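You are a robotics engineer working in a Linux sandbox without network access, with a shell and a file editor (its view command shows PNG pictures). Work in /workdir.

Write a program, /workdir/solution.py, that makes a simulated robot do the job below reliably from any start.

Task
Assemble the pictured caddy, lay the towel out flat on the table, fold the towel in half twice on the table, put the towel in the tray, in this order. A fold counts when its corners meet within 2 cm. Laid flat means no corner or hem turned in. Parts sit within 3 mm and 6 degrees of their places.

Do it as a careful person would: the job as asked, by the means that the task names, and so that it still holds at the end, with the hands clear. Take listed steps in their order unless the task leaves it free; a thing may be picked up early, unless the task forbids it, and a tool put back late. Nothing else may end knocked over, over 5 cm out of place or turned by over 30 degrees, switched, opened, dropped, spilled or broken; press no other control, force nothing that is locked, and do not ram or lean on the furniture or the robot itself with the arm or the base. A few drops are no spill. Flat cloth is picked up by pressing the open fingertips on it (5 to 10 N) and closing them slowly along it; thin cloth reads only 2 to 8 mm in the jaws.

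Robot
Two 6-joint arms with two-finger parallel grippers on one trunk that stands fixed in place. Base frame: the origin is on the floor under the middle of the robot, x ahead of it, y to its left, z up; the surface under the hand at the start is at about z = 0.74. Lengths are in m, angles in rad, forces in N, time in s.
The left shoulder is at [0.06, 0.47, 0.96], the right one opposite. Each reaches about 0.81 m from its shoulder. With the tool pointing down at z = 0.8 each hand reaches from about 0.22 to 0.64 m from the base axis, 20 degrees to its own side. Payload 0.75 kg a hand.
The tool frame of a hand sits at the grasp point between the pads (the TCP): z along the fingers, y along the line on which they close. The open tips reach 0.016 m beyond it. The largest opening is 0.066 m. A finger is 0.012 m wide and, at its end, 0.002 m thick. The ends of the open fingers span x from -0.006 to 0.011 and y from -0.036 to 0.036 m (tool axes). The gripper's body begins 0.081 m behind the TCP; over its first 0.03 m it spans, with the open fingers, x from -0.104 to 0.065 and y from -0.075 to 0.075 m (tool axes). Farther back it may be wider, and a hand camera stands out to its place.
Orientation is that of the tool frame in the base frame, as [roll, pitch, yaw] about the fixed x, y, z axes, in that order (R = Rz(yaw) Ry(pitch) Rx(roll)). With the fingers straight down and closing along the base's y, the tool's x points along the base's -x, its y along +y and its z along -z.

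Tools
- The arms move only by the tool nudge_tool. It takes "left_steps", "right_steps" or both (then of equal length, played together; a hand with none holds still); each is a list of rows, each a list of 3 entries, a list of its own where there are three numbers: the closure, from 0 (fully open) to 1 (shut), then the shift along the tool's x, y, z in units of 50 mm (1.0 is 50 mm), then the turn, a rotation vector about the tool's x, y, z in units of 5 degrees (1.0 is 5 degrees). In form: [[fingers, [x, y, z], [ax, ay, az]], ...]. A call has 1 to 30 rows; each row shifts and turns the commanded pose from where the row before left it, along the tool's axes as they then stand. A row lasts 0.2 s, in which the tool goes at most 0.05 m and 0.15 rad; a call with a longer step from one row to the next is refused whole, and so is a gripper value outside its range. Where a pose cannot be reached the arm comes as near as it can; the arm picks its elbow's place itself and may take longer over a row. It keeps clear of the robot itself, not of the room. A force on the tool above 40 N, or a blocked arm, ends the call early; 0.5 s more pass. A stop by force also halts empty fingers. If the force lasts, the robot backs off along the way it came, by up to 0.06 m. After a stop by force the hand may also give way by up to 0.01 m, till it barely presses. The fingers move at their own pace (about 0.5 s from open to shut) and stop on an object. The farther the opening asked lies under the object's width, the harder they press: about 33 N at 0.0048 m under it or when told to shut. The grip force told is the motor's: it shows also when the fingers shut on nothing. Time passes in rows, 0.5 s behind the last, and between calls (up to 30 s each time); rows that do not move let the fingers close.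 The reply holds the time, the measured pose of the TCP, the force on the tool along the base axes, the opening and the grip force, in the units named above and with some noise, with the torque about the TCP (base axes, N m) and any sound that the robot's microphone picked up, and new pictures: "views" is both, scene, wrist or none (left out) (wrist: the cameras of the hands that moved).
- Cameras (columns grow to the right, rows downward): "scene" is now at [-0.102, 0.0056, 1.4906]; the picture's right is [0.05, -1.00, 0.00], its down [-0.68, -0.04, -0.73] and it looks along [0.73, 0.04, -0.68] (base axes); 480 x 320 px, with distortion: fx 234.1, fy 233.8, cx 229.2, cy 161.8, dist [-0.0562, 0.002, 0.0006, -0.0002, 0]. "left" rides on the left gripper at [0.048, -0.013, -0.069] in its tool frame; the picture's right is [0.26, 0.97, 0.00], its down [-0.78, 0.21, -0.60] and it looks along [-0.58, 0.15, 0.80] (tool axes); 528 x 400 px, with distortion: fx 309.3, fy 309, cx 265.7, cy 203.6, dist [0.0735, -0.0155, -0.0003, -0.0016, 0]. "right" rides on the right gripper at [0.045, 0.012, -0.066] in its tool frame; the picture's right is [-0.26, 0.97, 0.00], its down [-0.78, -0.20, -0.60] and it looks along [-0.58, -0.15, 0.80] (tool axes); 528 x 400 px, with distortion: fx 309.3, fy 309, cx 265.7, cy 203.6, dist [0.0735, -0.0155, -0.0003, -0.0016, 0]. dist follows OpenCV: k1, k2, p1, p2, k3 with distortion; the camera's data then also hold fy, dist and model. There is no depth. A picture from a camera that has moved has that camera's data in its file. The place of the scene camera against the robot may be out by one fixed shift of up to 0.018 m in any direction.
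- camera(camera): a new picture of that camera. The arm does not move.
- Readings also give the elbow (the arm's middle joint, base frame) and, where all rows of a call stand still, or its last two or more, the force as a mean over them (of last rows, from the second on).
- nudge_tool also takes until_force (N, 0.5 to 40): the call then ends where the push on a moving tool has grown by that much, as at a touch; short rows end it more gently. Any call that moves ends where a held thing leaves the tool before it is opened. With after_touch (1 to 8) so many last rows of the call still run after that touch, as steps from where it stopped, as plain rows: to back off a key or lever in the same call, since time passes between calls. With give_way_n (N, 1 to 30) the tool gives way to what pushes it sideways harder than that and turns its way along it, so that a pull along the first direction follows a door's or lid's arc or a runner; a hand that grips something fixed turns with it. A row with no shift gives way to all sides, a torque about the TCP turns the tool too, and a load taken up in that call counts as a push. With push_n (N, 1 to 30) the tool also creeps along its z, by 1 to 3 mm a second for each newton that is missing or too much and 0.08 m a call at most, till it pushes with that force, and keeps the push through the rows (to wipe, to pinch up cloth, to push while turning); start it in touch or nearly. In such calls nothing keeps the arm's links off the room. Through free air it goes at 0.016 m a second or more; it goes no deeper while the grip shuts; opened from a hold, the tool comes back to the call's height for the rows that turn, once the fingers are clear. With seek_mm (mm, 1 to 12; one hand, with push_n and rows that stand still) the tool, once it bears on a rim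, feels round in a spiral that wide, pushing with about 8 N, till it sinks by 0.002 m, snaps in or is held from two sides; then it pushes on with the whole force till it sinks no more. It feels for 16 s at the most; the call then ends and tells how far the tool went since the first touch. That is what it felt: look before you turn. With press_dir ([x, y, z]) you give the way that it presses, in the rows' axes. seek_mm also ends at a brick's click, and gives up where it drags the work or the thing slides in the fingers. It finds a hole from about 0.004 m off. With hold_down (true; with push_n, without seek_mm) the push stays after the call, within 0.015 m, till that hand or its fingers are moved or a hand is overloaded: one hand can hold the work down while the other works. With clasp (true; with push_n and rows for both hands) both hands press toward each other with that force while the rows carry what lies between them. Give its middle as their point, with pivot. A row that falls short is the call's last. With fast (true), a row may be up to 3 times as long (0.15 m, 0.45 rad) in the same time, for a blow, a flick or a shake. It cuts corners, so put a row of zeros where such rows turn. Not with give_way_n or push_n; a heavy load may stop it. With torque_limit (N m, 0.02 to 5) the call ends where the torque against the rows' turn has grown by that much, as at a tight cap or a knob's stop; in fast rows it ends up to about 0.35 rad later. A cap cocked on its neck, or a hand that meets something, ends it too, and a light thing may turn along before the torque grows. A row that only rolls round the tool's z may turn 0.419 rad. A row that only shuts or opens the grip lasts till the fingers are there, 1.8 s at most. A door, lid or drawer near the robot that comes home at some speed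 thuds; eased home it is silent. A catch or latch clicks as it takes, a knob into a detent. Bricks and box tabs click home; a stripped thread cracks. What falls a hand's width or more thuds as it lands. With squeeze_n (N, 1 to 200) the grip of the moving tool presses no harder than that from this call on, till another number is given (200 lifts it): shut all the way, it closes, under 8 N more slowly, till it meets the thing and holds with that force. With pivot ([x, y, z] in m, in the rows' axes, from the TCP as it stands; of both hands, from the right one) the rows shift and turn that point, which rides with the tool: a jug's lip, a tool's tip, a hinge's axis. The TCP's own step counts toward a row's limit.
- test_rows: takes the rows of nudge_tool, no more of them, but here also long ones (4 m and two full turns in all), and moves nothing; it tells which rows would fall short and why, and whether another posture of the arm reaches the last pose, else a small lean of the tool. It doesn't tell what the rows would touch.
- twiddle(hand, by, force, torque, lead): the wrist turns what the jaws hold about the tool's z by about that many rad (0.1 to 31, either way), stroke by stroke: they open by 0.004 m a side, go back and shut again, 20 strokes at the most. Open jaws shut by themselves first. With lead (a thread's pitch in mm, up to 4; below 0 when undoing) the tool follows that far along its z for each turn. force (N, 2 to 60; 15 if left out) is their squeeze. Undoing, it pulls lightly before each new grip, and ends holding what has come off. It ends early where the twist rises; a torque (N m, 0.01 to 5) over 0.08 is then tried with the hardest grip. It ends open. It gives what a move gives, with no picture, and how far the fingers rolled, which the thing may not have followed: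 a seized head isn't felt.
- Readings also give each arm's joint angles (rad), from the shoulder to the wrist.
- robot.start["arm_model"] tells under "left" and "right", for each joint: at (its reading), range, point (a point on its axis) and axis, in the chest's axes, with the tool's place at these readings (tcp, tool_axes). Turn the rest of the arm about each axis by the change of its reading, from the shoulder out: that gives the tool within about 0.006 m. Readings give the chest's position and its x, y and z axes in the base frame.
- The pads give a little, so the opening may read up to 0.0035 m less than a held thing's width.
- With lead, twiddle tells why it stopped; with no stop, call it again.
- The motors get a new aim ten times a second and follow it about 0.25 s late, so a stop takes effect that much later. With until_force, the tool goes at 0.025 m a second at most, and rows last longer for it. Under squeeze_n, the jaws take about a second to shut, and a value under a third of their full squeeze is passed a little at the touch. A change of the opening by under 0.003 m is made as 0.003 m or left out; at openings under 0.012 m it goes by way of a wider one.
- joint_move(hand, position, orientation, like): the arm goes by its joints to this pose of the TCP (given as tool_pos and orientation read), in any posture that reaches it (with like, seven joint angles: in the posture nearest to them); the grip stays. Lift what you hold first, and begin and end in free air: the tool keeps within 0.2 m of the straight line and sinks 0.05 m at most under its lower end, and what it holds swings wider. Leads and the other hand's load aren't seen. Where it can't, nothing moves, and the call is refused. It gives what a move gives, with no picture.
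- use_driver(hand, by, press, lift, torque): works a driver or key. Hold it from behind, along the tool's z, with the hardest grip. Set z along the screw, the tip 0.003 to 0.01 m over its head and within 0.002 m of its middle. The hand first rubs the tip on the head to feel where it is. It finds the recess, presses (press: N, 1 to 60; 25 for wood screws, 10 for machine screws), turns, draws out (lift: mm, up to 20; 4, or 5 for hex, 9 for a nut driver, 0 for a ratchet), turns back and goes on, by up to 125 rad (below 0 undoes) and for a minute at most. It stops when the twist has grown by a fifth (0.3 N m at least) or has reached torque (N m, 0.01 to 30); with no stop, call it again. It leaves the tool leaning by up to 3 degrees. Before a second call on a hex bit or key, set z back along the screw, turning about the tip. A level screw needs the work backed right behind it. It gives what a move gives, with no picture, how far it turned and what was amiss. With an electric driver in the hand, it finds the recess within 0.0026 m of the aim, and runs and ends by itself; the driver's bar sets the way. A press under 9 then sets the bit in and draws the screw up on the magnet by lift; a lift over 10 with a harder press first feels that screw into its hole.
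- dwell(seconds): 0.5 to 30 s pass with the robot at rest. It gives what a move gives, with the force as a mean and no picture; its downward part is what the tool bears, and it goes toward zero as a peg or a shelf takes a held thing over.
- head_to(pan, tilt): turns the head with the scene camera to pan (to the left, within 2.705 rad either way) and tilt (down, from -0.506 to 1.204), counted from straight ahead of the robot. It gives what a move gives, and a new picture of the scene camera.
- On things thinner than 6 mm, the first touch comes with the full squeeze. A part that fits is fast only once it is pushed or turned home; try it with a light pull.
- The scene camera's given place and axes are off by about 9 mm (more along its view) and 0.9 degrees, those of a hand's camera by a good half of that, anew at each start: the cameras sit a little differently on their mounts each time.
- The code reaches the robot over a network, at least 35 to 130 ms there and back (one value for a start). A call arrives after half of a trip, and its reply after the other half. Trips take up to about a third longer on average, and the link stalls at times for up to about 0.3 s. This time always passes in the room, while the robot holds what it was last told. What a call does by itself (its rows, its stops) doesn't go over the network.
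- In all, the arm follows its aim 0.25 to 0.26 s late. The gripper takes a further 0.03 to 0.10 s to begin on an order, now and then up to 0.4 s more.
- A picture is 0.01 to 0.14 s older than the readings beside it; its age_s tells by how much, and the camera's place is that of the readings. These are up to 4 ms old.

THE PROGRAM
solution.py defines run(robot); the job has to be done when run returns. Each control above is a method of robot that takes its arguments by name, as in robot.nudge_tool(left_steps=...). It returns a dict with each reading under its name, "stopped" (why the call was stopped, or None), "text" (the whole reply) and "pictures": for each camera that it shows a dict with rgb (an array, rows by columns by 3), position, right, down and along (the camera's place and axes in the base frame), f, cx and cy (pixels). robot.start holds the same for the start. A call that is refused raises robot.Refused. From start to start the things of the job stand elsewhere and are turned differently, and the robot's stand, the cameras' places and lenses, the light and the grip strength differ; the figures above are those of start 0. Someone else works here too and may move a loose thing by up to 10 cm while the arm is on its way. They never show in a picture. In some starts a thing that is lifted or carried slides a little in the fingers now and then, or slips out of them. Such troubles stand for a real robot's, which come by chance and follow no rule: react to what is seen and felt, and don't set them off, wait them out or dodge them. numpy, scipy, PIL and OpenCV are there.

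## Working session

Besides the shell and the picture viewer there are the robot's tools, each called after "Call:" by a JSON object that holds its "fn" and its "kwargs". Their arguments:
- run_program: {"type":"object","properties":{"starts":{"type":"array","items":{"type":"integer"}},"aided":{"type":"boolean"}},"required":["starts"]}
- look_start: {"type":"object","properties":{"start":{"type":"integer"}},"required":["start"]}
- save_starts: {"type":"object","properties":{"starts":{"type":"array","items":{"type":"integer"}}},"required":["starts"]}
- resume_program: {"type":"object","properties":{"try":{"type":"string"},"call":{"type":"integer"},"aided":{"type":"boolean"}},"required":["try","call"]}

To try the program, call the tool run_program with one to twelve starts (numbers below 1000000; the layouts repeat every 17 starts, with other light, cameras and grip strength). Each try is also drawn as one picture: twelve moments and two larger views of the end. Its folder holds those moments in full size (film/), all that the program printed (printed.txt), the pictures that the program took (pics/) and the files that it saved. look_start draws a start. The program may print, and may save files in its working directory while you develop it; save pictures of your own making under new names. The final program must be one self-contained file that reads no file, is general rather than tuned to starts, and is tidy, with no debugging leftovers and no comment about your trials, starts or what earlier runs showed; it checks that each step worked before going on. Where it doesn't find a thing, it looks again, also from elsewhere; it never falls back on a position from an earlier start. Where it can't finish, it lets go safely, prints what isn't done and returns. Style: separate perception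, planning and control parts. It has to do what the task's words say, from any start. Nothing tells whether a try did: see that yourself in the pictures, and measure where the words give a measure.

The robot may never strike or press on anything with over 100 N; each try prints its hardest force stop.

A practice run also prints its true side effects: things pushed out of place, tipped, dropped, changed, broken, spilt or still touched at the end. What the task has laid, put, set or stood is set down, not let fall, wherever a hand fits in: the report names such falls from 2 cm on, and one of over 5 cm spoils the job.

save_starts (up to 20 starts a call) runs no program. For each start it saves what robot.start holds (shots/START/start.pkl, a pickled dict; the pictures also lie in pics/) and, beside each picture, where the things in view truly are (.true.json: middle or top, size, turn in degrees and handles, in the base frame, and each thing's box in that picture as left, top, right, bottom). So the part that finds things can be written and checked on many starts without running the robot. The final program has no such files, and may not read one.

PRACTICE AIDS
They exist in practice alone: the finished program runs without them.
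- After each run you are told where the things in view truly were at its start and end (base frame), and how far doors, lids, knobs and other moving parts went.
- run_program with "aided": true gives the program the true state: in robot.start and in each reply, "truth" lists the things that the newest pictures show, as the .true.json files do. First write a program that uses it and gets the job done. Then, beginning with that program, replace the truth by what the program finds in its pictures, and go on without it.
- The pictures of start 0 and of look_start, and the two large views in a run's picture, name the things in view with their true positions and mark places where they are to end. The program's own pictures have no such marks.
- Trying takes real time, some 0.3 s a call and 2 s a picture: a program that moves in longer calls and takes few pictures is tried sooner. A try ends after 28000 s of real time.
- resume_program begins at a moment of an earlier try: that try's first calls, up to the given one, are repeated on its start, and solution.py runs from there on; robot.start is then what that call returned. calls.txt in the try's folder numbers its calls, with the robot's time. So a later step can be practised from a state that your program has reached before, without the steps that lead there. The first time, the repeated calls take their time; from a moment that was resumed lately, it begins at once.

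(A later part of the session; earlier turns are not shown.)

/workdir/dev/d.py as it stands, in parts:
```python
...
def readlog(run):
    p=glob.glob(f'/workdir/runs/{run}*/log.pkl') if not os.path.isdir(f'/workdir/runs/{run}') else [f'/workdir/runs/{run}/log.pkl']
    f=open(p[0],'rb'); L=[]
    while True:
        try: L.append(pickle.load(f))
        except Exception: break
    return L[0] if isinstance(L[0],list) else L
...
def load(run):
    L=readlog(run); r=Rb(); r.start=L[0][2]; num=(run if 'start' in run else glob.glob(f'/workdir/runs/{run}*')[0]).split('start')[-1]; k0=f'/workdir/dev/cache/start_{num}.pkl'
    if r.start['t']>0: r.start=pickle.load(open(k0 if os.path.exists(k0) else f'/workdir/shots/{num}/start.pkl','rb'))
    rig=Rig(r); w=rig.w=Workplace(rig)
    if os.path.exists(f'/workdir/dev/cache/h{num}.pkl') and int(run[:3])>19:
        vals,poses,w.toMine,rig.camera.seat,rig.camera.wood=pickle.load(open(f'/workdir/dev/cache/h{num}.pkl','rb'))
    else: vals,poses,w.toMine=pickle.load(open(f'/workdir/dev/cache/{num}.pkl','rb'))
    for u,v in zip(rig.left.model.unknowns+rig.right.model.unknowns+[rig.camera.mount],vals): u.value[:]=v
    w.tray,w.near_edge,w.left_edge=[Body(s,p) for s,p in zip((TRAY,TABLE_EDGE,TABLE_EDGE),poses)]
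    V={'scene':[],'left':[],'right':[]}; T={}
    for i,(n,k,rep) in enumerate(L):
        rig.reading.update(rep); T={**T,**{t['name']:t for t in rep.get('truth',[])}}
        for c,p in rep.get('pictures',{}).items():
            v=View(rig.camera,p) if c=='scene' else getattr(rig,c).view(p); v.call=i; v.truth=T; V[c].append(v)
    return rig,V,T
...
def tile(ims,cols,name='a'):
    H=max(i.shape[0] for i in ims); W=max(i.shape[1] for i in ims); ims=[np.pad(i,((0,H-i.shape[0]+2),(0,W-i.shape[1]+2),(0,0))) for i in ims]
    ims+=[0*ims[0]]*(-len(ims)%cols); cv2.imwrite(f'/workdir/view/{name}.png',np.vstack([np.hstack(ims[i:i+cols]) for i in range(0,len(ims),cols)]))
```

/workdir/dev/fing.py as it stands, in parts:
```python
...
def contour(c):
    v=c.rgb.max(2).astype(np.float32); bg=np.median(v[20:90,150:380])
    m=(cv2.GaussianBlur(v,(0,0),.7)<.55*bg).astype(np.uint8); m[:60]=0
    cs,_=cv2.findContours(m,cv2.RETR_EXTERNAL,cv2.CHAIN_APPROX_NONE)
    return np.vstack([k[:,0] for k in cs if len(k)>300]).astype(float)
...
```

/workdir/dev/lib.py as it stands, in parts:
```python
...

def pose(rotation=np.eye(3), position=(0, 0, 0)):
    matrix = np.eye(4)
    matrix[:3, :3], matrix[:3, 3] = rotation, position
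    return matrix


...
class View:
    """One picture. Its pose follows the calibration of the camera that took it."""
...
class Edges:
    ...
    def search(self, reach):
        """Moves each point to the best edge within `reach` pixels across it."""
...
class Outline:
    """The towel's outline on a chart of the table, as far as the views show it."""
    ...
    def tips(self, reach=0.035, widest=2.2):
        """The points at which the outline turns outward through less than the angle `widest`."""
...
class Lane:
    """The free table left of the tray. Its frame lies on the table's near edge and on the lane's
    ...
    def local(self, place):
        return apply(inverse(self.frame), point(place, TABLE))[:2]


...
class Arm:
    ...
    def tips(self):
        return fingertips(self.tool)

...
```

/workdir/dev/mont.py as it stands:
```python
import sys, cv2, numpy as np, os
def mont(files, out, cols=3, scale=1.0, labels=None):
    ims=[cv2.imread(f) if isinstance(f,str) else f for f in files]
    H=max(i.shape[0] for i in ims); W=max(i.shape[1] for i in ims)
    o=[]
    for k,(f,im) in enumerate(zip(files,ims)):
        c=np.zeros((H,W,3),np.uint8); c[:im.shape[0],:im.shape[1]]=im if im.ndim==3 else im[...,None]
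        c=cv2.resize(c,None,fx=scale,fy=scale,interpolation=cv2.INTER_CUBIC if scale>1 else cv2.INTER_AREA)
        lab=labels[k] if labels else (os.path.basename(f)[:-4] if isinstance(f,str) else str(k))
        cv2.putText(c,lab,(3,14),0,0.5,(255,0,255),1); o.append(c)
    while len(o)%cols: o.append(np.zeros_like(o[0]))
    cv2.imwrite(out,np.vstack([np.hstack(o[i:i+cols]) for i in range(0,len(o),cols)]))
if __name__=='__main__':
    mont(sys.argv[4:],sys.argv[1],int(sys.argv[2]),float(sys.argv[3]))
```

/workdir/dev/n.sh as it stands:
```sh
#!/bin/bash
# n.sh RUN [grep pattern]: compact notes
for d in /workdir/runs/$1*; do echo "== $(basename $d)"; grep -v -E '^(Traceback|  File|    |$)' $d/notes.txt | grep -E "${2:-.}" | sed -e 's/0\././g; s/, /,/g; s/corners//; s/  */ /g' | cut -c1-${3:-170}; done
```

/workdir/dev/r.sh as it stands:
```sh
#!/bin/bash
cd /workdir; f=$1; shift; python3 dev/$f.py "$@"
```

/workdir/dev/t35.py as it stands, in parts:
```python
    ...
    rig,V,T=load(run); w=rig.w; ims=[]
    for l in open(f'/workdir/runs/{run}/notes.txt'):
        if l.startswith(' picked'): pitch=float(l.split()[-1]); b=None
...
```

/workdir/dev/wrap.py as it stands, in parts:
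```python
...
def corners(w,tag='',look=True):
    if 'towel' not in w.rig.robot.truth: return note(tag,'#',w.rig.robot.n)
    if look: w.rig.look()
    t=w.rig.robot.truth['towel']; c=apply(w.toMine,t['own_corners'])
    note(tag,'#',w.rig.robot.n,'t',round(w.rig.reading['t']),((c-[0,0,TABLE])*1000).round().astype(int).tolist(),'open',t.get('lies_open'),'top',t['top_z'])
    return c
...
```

View /workdir/view/a.png

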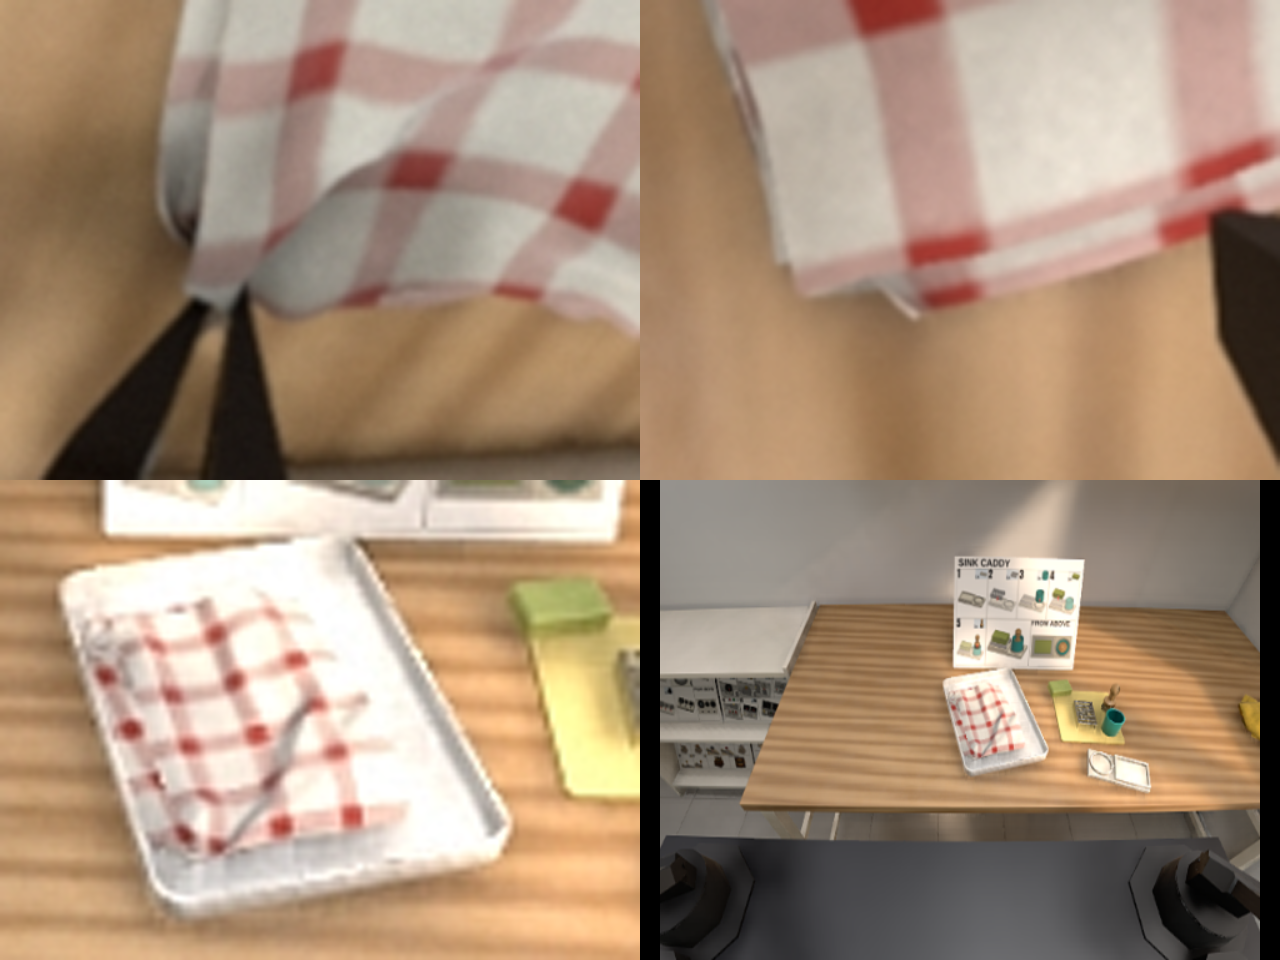

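```bash
cd /workdir
dev/n.sh 026 'RETRY|sheet|tail|peak|span|END|FLAT|Fail' 130 | awk '{print}' | head -150
```

```text
== 026_start0
 sheet [291,202,229,66] yaw 2 flaw 39 blunt [2,8,20,9] ang [138,54,151,96] area .27
 tail [144,-24] dist 250 angle 128
 peak [359,65] 90
 span 420
 sheet [444,272,473,224] yaw -5 flaw 10 blunt [8,3,4,5] ang [88,98,96,84] area .75
RETRY # 48 an edge of the towel is hidden <- lay_flat take_side corner edge
 sheet [445,272,474,223] yaw -5 flaw 10 blunt [7,3,4,5] ang [87,98,96,84] area .75
RETRY # 52 an edge of the towel is hidden <- lay_flat take_side corner edge
 sheet [443,273,473,224] yaw -5 flaw 10 blunt [8,3,5,5] ang [87,99,93,84] area .75
RETRY # 55 an edge of the towel is hidden <- lay_flat take_side corner edge
 sheet [444,272,473,223] yaw -5 flaw 10 blunt [8,3,4,4] ang [88,98,97,85] area .75
RETRY # 58 an edge of the towel is hidden <- lay_flat take_side corner edge
 sheet [445,272,473,222] yaw -5 flaw 10 blunt [7,3,4,4] ang [86,98,97,84] area .75
 tail [91,4] dist 283 angle 44
RETRY # 100 the towel did not open along its diagonal <- lay_flat take_long_hem lay_diagonal
<run_path>.Failure: the towel could not be laid flat
== 026_start1
 sheet [110,261,95,282] yaw 56 flaw 43 blunt [10,1,1,10] ang [80,104,133,146] area .25
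 tail [140,131] dist 207 angle 91
 tail [59,36] dist 301 angle 87
 peak [333,136] 91
 span 420
 sheet [526,243,394,83] yaw -11 flaw 26 blunt [12,18,6,4] ang [55,42,93,155] area .41
 tail [44,89] dist 304 angle 92
 peak [358,138] 89
 span 417
 sheet [468,241,428,171] yaw -8 flaw 28 blunt [2,4,6,9] ang [109,90,122,152] area .7
 sheet [459,338,459,328] yaw 3 flaw 13 blunt [6,4,4,6] ang [74,98,91,102] area 1.0
FLAT
 sheet [474,169,465,165] yaw 2 flaw 12 blunt [8,7,6,6] ang [79,90,82,100] area .52
 sheet [170,476,163,386] yaw 19 flaw 72 blunt [4,4,3,7] ang [98,91,96,79] area .45
<run_path>.Failure: a place on the towel is out of reach
== 026_start16
 sheet [314,101,224,110] yaw -21 flaw 48 blunt [7,7,2,6] ang [114,114,143,170] area .27
 tail [133,70] dist 222 angle 158
RETRY # 29 the towel did not open along its diagonal <- lay_flat take_long_hem lay_diagonal
 sheet [453,134,437,151] yaw 5 flaw 56 blunt [4,2,9,6] ang [88,117,59,114] area .39
 tail [97,11] dist 274 angle 116
RETRY # 58 the towel did not open along its diagonal <- lay_flat take_long_hem lay_diagonal
 sheet [487,47,471,61] yaw -2 flaw 80 blunt [4,8,1,8] ang [130,77,122,87] area .3
 tail [141,164] dist 211 angle 79
 tail [99,-31] dist 292 angle 66
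 peak [363,51] 96
 span 420
 sheet [478,236,461,236] yaw 2 flaw 12 blunt [4,3,3,5] ang [97,91,96,80] area .75
RETRY # 126 a move was stopped: stopped in row 8 (right hand): the held thing left the tool; the commanded pose is now the measure
 sheet [211,171,230,200] yaw -39 flaw 28 blunt [11,13,7,5] ang [80,58,102,97] area .3
 tail [165,0] dist 220 angle 169
 peak [447,275] 101
 span 412
 sheet [466,36,476,159] yaw 6 flaw 53 blunt [4,7,5,5] ang [113,94,106,77] area .3
RETRY # 178 a place on the towel is out of reach <- lay_flat take_diagonal take_tip tip_pinch edge_pinch pinch_pose
<run_path>.Failure: the towel could not be laid flat
== 026_start2
 sheet [276,217,223,89] yaw 8 flaw 31 blunt [4,3,5,8] ang [111,66,107,97] area .26
 tail [110,128] dist 239 angle 82
 peak [380,320] 91
RETRY # 53 a tip of the towel could not be pinched up <- lay_flat take_long_hem take_tip
 tail [105,64] dist 251 angle 75
 peak [423,57] 111
 span 405
 sheet [383,124,447,93] yaw -2 flaw 53 blunt [11,9,5,3] ang [142,84,99,94] area .31
 tail [147,54] dist 212 angle 75
 tail [151,66] dist 205 angle 140
 tail [86,116] dist 261 angle 107
 peak [355,72] 90
 span 420
 sheet [429,164,423,160] yaw -5 flaw 47 blunt [9,7,6,4] ang [116,84,107,150] area .55
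 sheet [460,204,473,250] yaw 5 flaw 30 blunt [6,8,4,4] ang [92,84,88,110] area .77
 sheet [463,280,475,321] yaw -2 flaw 19 blunt [4,5,5,5] ang [96,98,99,114] area .96
<run_path>.Failure: the towel could not be laid flat
== 026_start3
 sheet [244,111,179,197] yaw -33 flaw 30 blunt [11,5,4,5] ang [76,116,119,128] area .24
 tail [111,29] dist 253 angle 148
 left peak on top # 30 False
 peak [314,128] 89
 span 420
 sheet [464,265,467,262] yaw 1 flaw 7 blunt [1,3,7,5] ang [91,98,83,95] area .82
RETRY # 47 an edge of the towel is hidden <- lay_flat take_side corner edge
 sheet [464,265,468,261] yaw 0 flaw 8 blunt [2,3,7,5] ang [93,98,83,95] area .82
RETRY # 50 an edge of the towel is hidden <- lay_flat take_side corner edge
 sheet [465,265,468,261] yaw 1 flaw 8 blunt [1,3,7,4] ang [89,96,82,98] area .82
RETRY # 53 an edge of the towel is hidden <- lay_flat take_side corner edge
 sheet [464,269,472,263] yaw 1 flaw 8 blunt [0,2,6,5] ang [89,101,84,95] area .82
RETRY # 56 an edge of the towel is hidden <- lay_flat take_side corner edge
 sheet [464,265,467,262] yaw 1 flaw 7 blunt [1,3,6,5] ang [91,98,83,96] area .82
 tail [113,52] dist 245 angle 93
RETRY # 94 the towel did not open along its diagonal <- lay_flat take_long_hem lay_diagonal
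<run_path>.Failure: the towel could not be laid flat
== 026_start4
 sheet [216,242,144,177] yaw 1 flaw 61 blunt [2,18,5,8] ang [158,45,116,110] area .3
 tail [63,66] dist 290 angle 88
 peak [335,362] 90
 span 418
 sheet [456,157,488,258] yaw 6 flaw 37 blunt [6,4,1,7] ang [107,119,121,71] area .75
 sheet [455,231,446,326] yaw -5 flaw 48 blunt [4,6,6,4] ang [94,75,121,100] area .91
 sheet [465,268,404,329] yaw -5 flaw 26 blunt [4,2,8,3] ang [90,115,160,96] area .93
 sheet [472,249,440,325] yaw -6 flaw 39 blunt [2,5,8,3] ang [98,107,118,98] area .95
 sheet [476,281,393,330] yaw -5 flaw 27 blunt [5,4,6,3] ang [88,108,146,99] area .94
 tail [146,-30] dist 254 angle 95
RETRY # 127 a place on the towel is out of reach <- lay_flat take_diagonal take_tip tip_pinch edge_pinch pinch_pose
<run_path>.Failure: the towel could not be laid flat
== 026_start5
 sheet [301,125,267,29] yaw -10 flaw 62 blunt [7,5,3,8] ang [81,113,158,118] area .24
 tail [163,58] dist 194 angle 117
 tail [132,0] dist 249 angle 98
 left peak on top # 42 True
 peak [389,237] 84
 span 396
 sheet [440,211,454,259] yaw 0 flaw 67 blunt [8,6,7,3] ang [141,89,114,96] area .74
 sheet [472,248,483,281] yaw 1 flaw 18 blunt [4,4,8,25] ang [92,91,77,27] area .82
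 sheet [469,298,470,308] yaw 1 flaw 21 blunt [10,5,4,10] ang [71,101,97,128] area .99
 sheet [461,285,475,311] yaw 1 flaw 29 blunt [5,4,5,7] ang [89,115,94,116] area .99
 sheet [467,287,473,314] yaw -1 flaw 22 blunt [5,4,4,8] ang [93,111,95,121] area .99
 tail [117,-7] dist 265 angle 128
RETRY # 132 the towel did not open along its diagonal <- lay_flat take_long_hem lay_diagonal
<run_path>.Failure: the towel could not be laid flat
== 026_start8
 sheet [109,275,84,254] yaw 63 flaw 52 blunt [2,3,3,15] ang [144,158,113,167] area .27
 tail [63,82] dist 285 angle 112
 left peak on top # 38 True
 peak [361,342] 87
 span 407
 sheet [474,200,479,252] yaw 6 flaw 13 blunt [6,4,4,6] ang [110,87,107,71] area .7
 sheet [473,335,472,317] yaw 2 flaw 8 blunt [5,6,5,4] ang [107,84,97,93] area 1.03
FLAT
 sheet [480,169,468,164] yaw 1 flaw 26 blunt [10,5,5,3] ang [85,88,98,98] area .51
 sheet [168,461,158,408] yaw 17 flaw 43 blunt [5,6,5,6] ang [97,105,93,92] area .46
<run_path>.Failure: a place on the towel is out of reach
```

```bash
cd /workdir; cat > dev/t52.py <<'E'
# t52.py RUN[,RUN..] pattern [scale] [cols]: scene pictures at the notes that match a pattern, with the true corners
from d import *
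import re,glob
ims=[]; sc=float(sys.argv[3]) if len(sys.argv)>3 else 1
for run in [d.split('/')[-1] for r in sys.argv[1].split(',') for d in sorted(glob.glob(f'/workdir/runs/{r}' if '_' in r else f'/workdir/runs/{r}_*'))]:
    L=readlog(run)
    for line in open(f'/workdir/runs/{run}/notes.txt'):
        m=re.search(r'# (\d+)',line)
        if not m or not re.search(sys.argv[2],line): continue
        i=next(i for i in range(int(m[1]),-1,-1) if 'scene' in L[i][2].get('pictures',{})); p=L[i][2]['pictures']['scene']
        x0,y0=20,70; im=cv2.resize(np.ascontiguousarray(p['rgb'][y0:y0+170,x0:x0+260,::-1]),None,fx=sc,fy=sc,interpolation=cv2.INTER_CUBIC)
        t=[t for t in L[i][2].get('truth',[]) if t['name']=='towel']
        for k,c in enumerate(t[0]['own_corners'] if t else []):
            d=np.array(c)-p['position']; u=np.array([d@p['right'],d@p['down']])/(d@p['along']); u*=1-.056*u@u
            cv2.putText(im,str(k),tuple(((u*p['f']+[p['cx']-x0,p['cy']-y0])*sc+[-3,4]).astype(int)),0,.35,(255,0,0))
        cv2.putText(im,f'{run.split("start")[1]} #{i} {line.split()[0][:6]}',(2,11),0,.4,(0,255,255)); ims.append(im)
tile(ims,int(sys.argv[4]) if len(sys.argv)>4 else 6)
E
dev/r.sh t52 026_start0,026_start2,026_start3,026_start16 'diagonal|trail|survey' .85 8
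```

```text
(no output)
```

View /workdir/view/a.png

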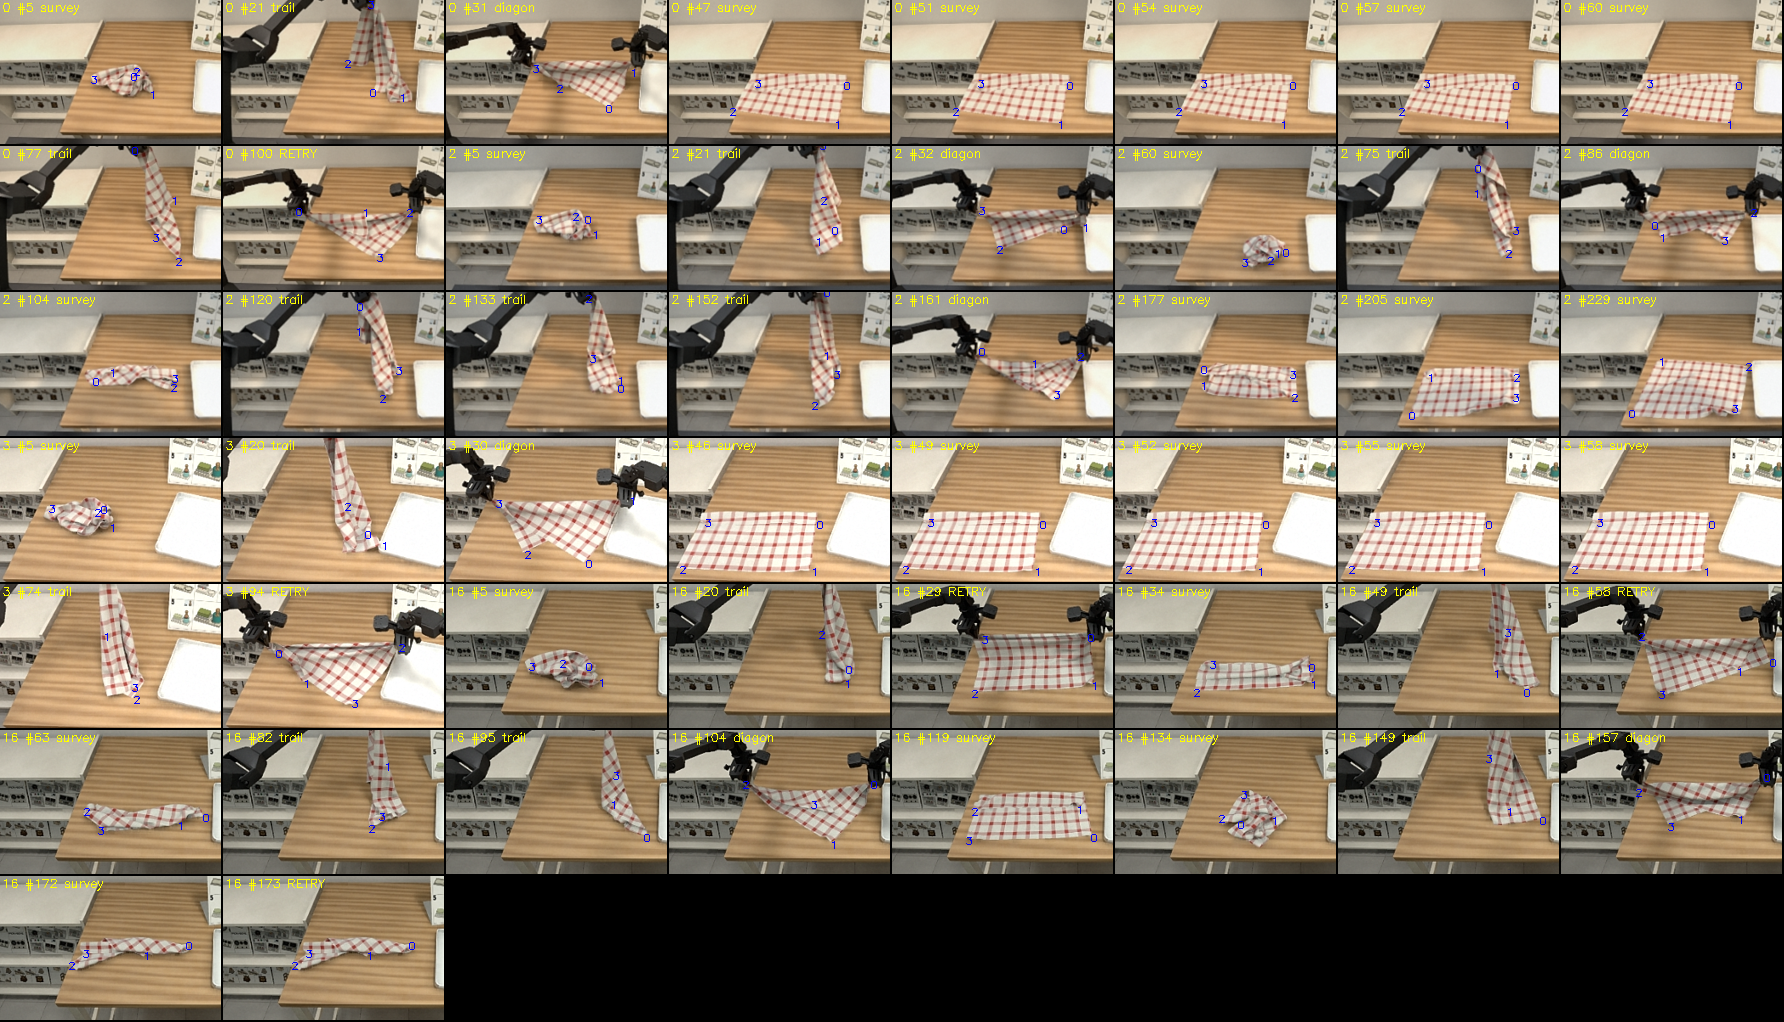

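```bash
cd /workdir; dev/r.sh t52 026_start4,026_start5,026_start1,026_start8 'diagonal|trail|survey' .85 8; dev/n.sh 026_start4 'pinch|survey' 150 | head -30;  dev/n.sh 026_start5 'pinch|survey' 150 | head -30
```

```text
== 026_start4
survey # 5 t 8 [[551,310,1],[408,308,1],[431,450,1],[634,515,1]] open .3 top .794
 pinch # 16 l at [621,511] axis 18 lean 1 w .002 corner 3 [-1,-2,1]
 pinch # 28 r at [321,154] axis -162 lean 40 w .0023 corner 1 [12,-17,-7]
 pinch # 40 l at [359,353] axis -22 lean 1 w .0016 corner 2 [-1,-2,4]
survey # 47 t 116 [[420,75,1],[507,125,2],[482,530,4],[299,495,16]] open .7 top .773
 pinch # 54 l at [309,490] axis 12 lean 1 w .0016 corner 3 [1,-1,25]
 pinch # 54 r at [402,76] axis -168 lean 29 w .0023 corner 0 [-11,-11,-9]
survey # 62 t 158 [[278,100,1],[498,89,20],[597,530,1],[268,549,12]] open .88 top .77
 pinch # 69 l at [273,536] axis 1 lean 12 w .0018 corner 3 [0,10,22]
 pinch # 69 r at [299,117] axis -179 lean 20 w .0022 corner 0 [-4,-23,0]
survey # 77 t 206 [[276,85,1],[493,82,21],[615,509,1],[286,544,14]] open .9 top .771
 pinch # 84 l at [296,532] axis -1 lean 1 w .0016 corner 3 [0,2,18]
 pinch # 84 r at [292,89] axis 179 lean 12 w .0022 corner 0 [0,-4,0]
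survey # 92 t 255 [[289,94,1],[508,85,20],[610,525,1],[283,553,14]] open .92 top .761
 pinch # 100 l at [284,539] axis -1 lean 1 w .0016 corner 3 [1,11,18]
 pinch # 100 r at [284,97] axis 179 lean 12 w .0023 corner 0 [0,5,0]
survey # 108 t 296 [[291,95,1],[487,97,20],[615,520,1],[285,554,12]] open .91 top .766
 pinch # 122 l at [295,545] axis 125 lean 1 w .0016 corner 3 [-2,-2,24]
RETRY # 127 a place on the towel is out of reach <- lay_flat take_diagonal take_tip tip_pinch edge_pinch pinch_pose
== 026_start5
survey # 5 t 8 [[540,150,4],[432,128,33],[520,178,57],[565,415,1]] open .23 top .81
 pinch # 15 l at [515,403] axis 134 lean 1 w .0018 corner 3 [62,26,-12]
 pinch # 29 l at [471,54] axis -27 lean 1 w .0022 corner 1 [1,16,-10]
 pinch # 39 r at [440,-48] axis -170 lean 1 w .0018 corner 3 [1,1,24]
 pinch # 50 l at [407,231] axis -13 lean 1 w .0018 corner 0 [-2,-2,1]
survey # 56 t 141 [[516,397,3],[342,378,22],[350,-61,1],[522,-50,14]] open .7 top .783
 pinch # 62 l at [336,373] axis 3 lean 1 w .0022 corner 1 [-3,6,12]
 pinch # 62 r at [354,-46] axis -177 lean 1 w .0014 corner 2 [2,-9,9]
survey # 68 t 178 [[325,430,1],[536,410,20],[527,-37,4],[367,-35,1]] open .79 top .76
 pinch # 74 l at [340,416] axis 3 lean 1 w .0022 corner 0 [-4,7,8]
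 pinch # 74 r at [362,-19] axis -177 lean 1 w .0029 corner 3 [1,-4,-8]
survey # 81 t 214 [[325,420,7],[644,401,1],[637,-63,1],[355,-35,1]] open .95 top .758
 pinch # 87 l at [338,405] axis 2 lean 1 w .0022 corner 0 [-4,16,-3]
 pinch # 87 r at [346,-24] axis -178 lean 1 w .0025 corner 3 [1,-1,-10]
survey # 94 t 253 [[321,420,1],[615,390,1],[625,-68,1],[346,-38,1]] open .95 top .772
 pinch # 101 l at [335,403] axis 3 lean 1 w .0025 corner 0 [-4,16,-3]
 pinch # 101 r at [349,-33] axis -177 lean 1 w .0022 corner 3 [1,-1,3]
survey # 108 t 293 [[320,421,1],[614,381,1],[604,-77,1],[324,-44,1]] open .96 top .772
 pinch # 118 l at [333,415] axis 128 lean 1 w .0018 corner 0 [-5,-5,-4]
 pinch # 129 r at [418,-46] axis 170 lean 1 w .0022 corner 2 [-29,7,-12]
```

View /workdir/view/a.png

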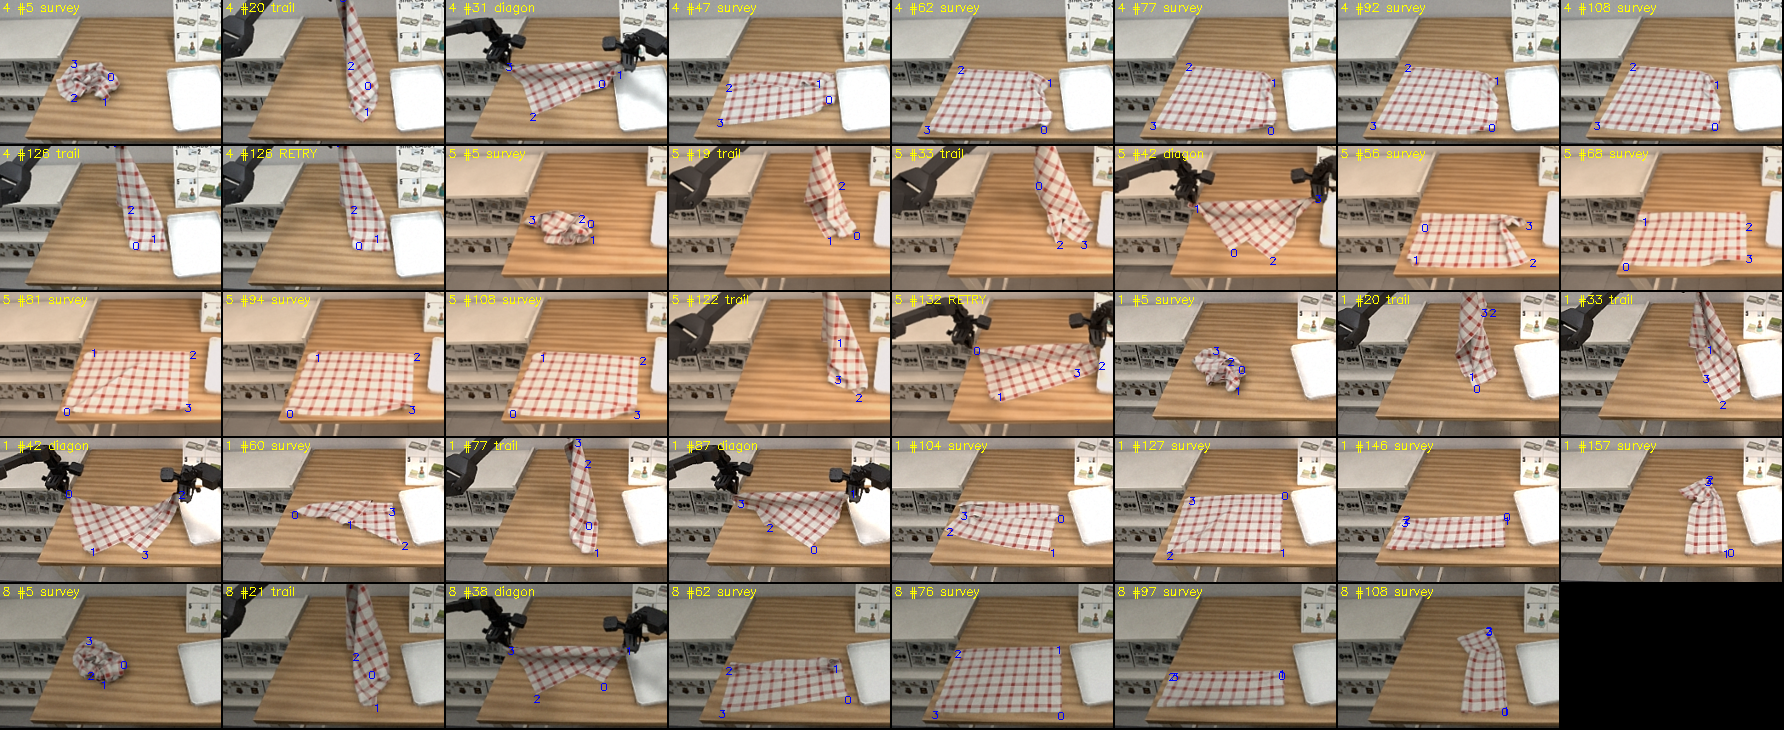

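```bash
cd /workdir; cat dev/t48.py; ls runs/026_start4/pics | grep -E 'right|left' | grep png | tr '\n' ' '; echo; ls runs/026_start5/pics | grep -E 'right|left' | grep png | tr '\n' ' '
```

```text
# t48.py RUN lo hi [cols] [scale]: hand pictures between calls
from d import *
L=readlog(sys.argv[1]); ims=[]; sc=float(sys.argv[5]) if len(sys.argv)>5 else 1
for i in range(int(sys.argv[2]),min(len(L),int(sys.argv[3])+1)):
    for c,p in L[i][2].get('pictures',{}).items():
        if c!='scene':
            im=cv2.resize(np.ascontiguousarray(p['rgb'][...,::-1]),None,fx=sc,fy=sc); cv2.putText(im,f'{i}{c[0]}',(2,14),0,.5,(255,0,255)); ims.append(im)
tile(ims,int(sys.argv[4]) if len(sys.argv)>4 else 3)
000_left.png 000_right.png 008_left.png 011_left.png 014_left.png 029_right.png 046_left.png 063_left.png 063_right.png 082_left.png 082_right.png 101_left.png 101_right.png 119_left.png 119_right.png 138_left.png 140_left.png 143_left.png 156_right.png 
000_left.png 000_right.png 008_left.png 011_left.png 014_left.png 030_left.png 044_right.png 059_left.png 074_left.png 074_right.png 089_left.png 089_right.png 104_left.png 104_right.png 119_left.png 119_right.png 136_left.png 138_left.png 141_left.png 150_right.png 
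```

```bash
cd /workdir; python3 dev/mont.py view/a.png 4 .8 runs/026_start4/pics/{029_right,063_right,082_right,101_right,119_right,138_left,140_left,143_left}.png runs/026_start5/pics/{089_right,104_right,119_right,141_left}.png
```

```text
(no output)
```

View /workdir/view/a.png

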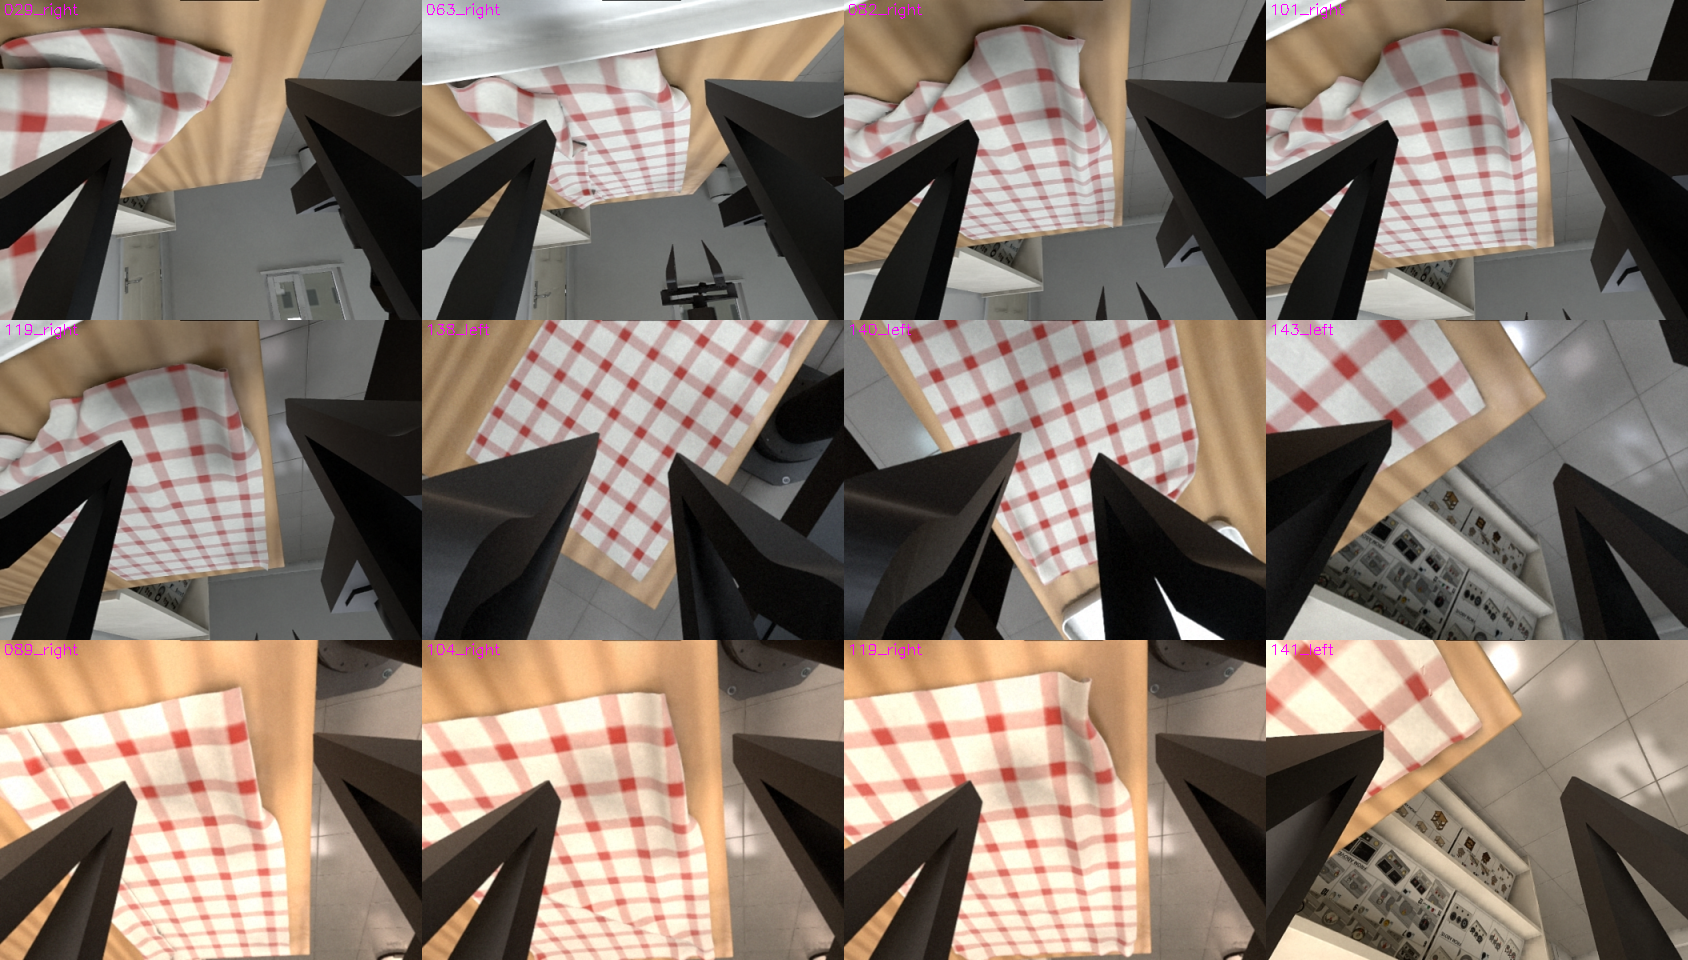

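```bash
cd /workdir; for r in 026 037; do for d in runs/${r}_*; do echo -n "$d "; grep wall $d/notes.txt | tail -1 | tr '\n' ' '; tail -1 $d/calls.txt | cut -c1-60; done; done; cat dev/exp/w1.py 2>/dev/null | head -20; ls dev/exp; python3 - <<'E'
import pickle
f=open('/workdir/runs/026_start8/log.pkl','rb'); t=0; out=[]
while True:
    try: n,k,r=pickle.load(f)
    except EOFError: break
    dt=r.get('t',t)-t; t=r.get('t',t); out.append((n[:3],len(k.get('left_steps',k.get('right_steps',[]))),round(dt,1),round(r.get('wall',0))))
print(out[:80])
E
```

```text
runs/026_start0 wall 1018 cpu 6 104 295.9 s nudge_tool
runs/026_start1 wall 1669 cpu 8 171 440.7 s camera
runs/026_start16 wall 2007 cpu 10 181 538.3 s nudge_tool
runs/026_start2 wall 2549 cpu 11 241 625.1 s nudge_tool
runs/026_start3 wall 890 cpu 5 99 281.9 s nudge_tool
runs/026_start4 wall 1289 cpu 6 132 366.6 s nudge_tool
runs/026_start5 wall 1455 cpu 7 136 374.1 s nudge_tool
runs/026_start8 wall 1151 cpu 6 121 299.9 s camera
runs/037_start0 wall 771 cpu 48 160 510.6 s camera
runs/037_start10 wall 1210 cpu 136 250 800.5 s nudge_tool
runs/037_start11 wall 756 cpu 63 162 507.6 s camera
runs/037_start15 wall 474 cpu 31 125 369.2 s camera
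runs/037_start2 wall 665 cpu 44 142 456.3 s camera
runs/037_start3 wall 780 cpu 65 163 506.1 s camera
runs/037_start7 wall 502 cpu 30 116 360.8 s camera
runs/037_start9 wall 824 cpu 50 169 529.3 s camera
ROUNDS=4
@guarded
def run(robot):
    rig,w=setup(robot); J=TowelJob(w); J.lay_out()
    sheet=J.lay_flat(); note('FLAT')
    J.fold_lengthwise(sheet); sheet=Sheet(J.survey()); note('HALF')
    J.fold_across(sheet); sheet=Sheet(J.survey()); note('QUARTER')
    J.put_in_tray(sheet); w.rest(rig.left,rig.right); corners(w,'tray')
c1.py
c2.py
cal0.py
cal1.py
e1.py
e2.py
p1.py
t1.py
t2.py
t3.py
t4.py
t5.py
t6.py
w1.py
w2.py
w3.py
w4.py
w5.py
w5a.py
w6.py
[('sta', 0, 0.0, 0), ('hea', 0, 1.2, 2), ('joi', 0, 0.9, 1), ('joi', 0, 0.8, 1), ('nud', 21, 4.8, 7), ('cam', 0, 0.0, 1), ('cam', 0, 0.0, 1), ('nud', 13, 3.7, 6), ('nud', 30, 6.6, 10), ('nud', 3, 1.2, 3), ('nud', 26, 5.8, 9), ('nud', 18, 4.4, 8), ('nud', 12, 3.1, 9), ('nud', 5, 1.6, 9), ('nud', 5, 1.6, 8), ('nud', 5, 1.8, 11), ('nud', 6, 1.8, 9), ('cam', 0, 0.0, 2), ('nud', 6, 1.9, 10), ('nud', 28, 6.2, 39), ('nud', 18, 4.2, 21), ('cam', 0, 0.0, 1), ('nud', 27, 6.3, 31), ('nud', 12, 3.1, 14), ('nud', 5, 1.6, 7), ('nud', 5, 1.6, 6), ('nud', 5, 7.2, 25), ('nud', 6, 1.8, 7), ('cam', 0, 0.0, 1), ('nud', 6, 1.9, 7), ('nud', 12, 3.1, 11), ('nud', 5, 1.6, 5), ('nud', 5, 1.6, 5), ('nud', 5, 2.2, 8), ('nud', 6, 1.8, 8), ('cam', 0, 0.0, 2), ('nud', 11, 3.0, 13), ('nud', 27, 6.2, 29), ('cam', 0, 0.0, 2), ('nud', 6, 2.1, 11), ('nud', 1, 1.0, 5), ('nud', 5, 1.6, 5), ('nud', 8, 2.3, 11), ('nud', 12, 3.1, 14), ('nud', 5, 1.6, 7), ('nud', 5, 7.2, 28), ('nud', 6, 1.9, 9), ('joi', 0, 0.8, 3), ('nud', 4, 1.4, 6), ('cam', 0, 0.0, 1), ('nud', 6, 1.9, 8), ('nud', 12, 3.2, 14), ('nud', 5, 1.6, 8), ('nud', 5, 6.8, 41), ('nud', 6, 1.8, 12), ('cam', 0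, 0.0, 2), ('nud', 18, 4.3, 36), ('nud', 19, 4.4, 33), ('nud', 1, 1.0, 7), ('nud', 6, 1.8, 8), ('nud', 30, 6.7, 11), ('nud', 3, 1.2, 3), ('cam', 0, 0.0, 1), ('nud', 28, 6.4, 12), ('nud', 12, 3.2, 11), ('nud', 5, 1.6, 10), ('nud', 5, 6.6, 40), ('nud', 6, 1.8, 13), ('cam', 0, 0.0, 2), ('nud', 13, 3.5, 16), ('nud', 14, 3.5, 14), ('nud', 12, 3.1, 14), ('nud', 1, 1.0, 4), ('nud', 6, 2.1, 6), ('nud', 30, 6.6, 8), ('nud', 2, 1.1, 2), ('cam', 0, 0.0, 1), ('nud', 30, 6.9, 11), ('nud', 12, 3.2, 8), ('nud', 5, 1.6, 6)]
```

```bash
cd /workdir; cat dev/d.py | head -40; cat > dev/t53.py <<'E'
from d import *
import re
for run,k in (('026_start0',100),('026_start3',94),('026_start5',132),('026_start16',58),('026_start16',29),('026_start1',42),('026_start2',86),('026_start16',157),('026_start0',31),('026_start4',31),('026_start1',87)):
    rig,V,T=load(run); w=rig.w; lane=Lane(w.near_edge,w.left_edge,w.tray); L=readlog(run)
    i=next(i for i in range(k,-1,-1) if 'scene' in L[i][2].get('pictures',{}))
    o=Outline([View(rig.camera,L[i][2]['pictures']['scene'])],lane.chart,w.bare)
    loc=np.array([lane.local(p) for p in o.contour[::3]])
    print(run,k,'min ahead',loc[:,0].min().round(3),[(lane.local(t.place).round(3).tolist(),round(np.degrees(t.inward)),round(np.degrees(t.angle)),round(t.bluntness*1000)) for t in o.tips(.045) if lane.local(t.place)[0]<.25])
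E
dev/r.sh t53
```

```text
from lib import *
import pickle,glob,json,time,os,sys
from mont import mont
np.set_printoptions(precision=3,suppress=True,linewidth=200)
def readlog(run):
    p=glob.glob(f'/workdir/runs/{run}*/log.pkl') if not os.path.isdir(f'/workdir/runs/{run}') else [f'/workdir/runs/{run}/log.pkl']
    f=open(p[0],'rb'); L=[]
    while True:
        try: L.append(pickle.load(f))
        except Exception: break
    return L[0] if isinstance(L[0],list) else L
class Rb: pass
def load(run):
    L=readlog(run); r=Rb(); r.start=L[0][2]; num=(run if 'start' in run else glob.glob(f'/workdir/runs/{run}*')[0]).split('start')[-1]; k0=f'/workdir/dev/cache/start_{num}.pkl'
    if r.start['t']>0: r.start=pickle.load(open(k0 if os.path.exists(k0) else f'/workdir/shots/{num}/start.pkl','rb'))
    rig=Rig(r); w=rig.w=Workplace(rig)
    if os.path.exists(f'/workdir/dev/cache/h{num}.pkl') and int(run[:3])>19:
        vals,poses,w.toMine,rig.camera.seat,rig.camera.wood=pickle.load(open(f'/workdir/dev/cache/h{num}.pkl','rb'))
    else: vals,poses,w.toMine=pickle.load(open(f'/workdir/dev/cache/{num}.pkl','rb'))
    for u,v in zip(rig.left.model.unknowns+rig.right.model.unknowns+[rig.camera.mount],vals): u.value[:]=v
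    w.tray,w.near_edge,w.left_edge=[Body(s,p) for s,p in zip((TRAY,TABLE_EDGE,TABLE_EDGE),poses)]
    V={'scene':[],'left':[],'right':[]}; T={}
    for i,(n,k,rep) in enumerate(L):
        rig.reading.update(rep); T={**T,**{t['name']:t for t in rep.get('truth',[])}}
        for c,p in rep.get('pictures',{}).items():
            v=View(rig.camera,p) if c=='scene' else getattr(rig,c).view(p); v.call=i; v.truth=T; V[c].append(v)
    return rig,V,T
def bgr(v,sc=1,mask=False):
    im=np.ascontiguousarray(v.rgb[...,::-1]).copy()
    if mask: im[~v.clear]=im[~v.clear]//2+np.uint8([70,0,0])
    return cv2.resize(im,None,fx=sc,fy=sc,interpolation=cv2.INTER_CUBIC)
def dots(im,uv,col=(0,0,255),sc=1,r=1.):
    for u in uv:
        if abs(u).max()<3000: cv2.circle(im,tuple(np.round(((u+.5)*sc-.5)*16).astype(int)),int(r*16),col,-1,cv2.LINE_AA,4)
    return im
def show(v,matches,sc=1,mask=True):
    im=bgr(v,sc,mask)
    for e in matches:
        if e.view is v and len(e.points):
            ok=(abs(e.residuals())<1.3)&(e.weights>0); uv=v.camera.project(apply(e.relative(),e.points))
026_start0 100 min ahead 0.102 []
026_start3 94 min ahead 0.087 []
026_start5 132 min ahead 0.078 []
026_start16 58 min ahead 0.073 [([0.24, -0.086], 66, 97, 4)]
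026_start16 29 min ahead 0.084 [([0.131, -0.041], 49, 115, 3), ([0.084, 0.418], -41, 94, 4)]
026_start1 42 min ahead 0.039 [([0.039, 0.102], 10, 92, 5)]
026_start2 86 min ahead 0.186 [([0.209, 0.361], -13, 100, 6)]
026_start16 157 min ahead 0.152 [([0.191, 0.031], 29, 85, 10), ([0.151, 0.331], -19, 100, 3)]
026_start0 31 min ahead 0.122 [([0.235, 0.298], -23, 122, 2), ([0.118, 0.056], 12, 88, 5)]
026_start4 31 min ahead 0.094 [([0.09, 0.279], -13, 89, 4)]
026_start1 87 min ahead 0.068 [([0.181, 0.319], -18, 110, 4), ([0.064, 0.104], 10, 90, 4)]
```

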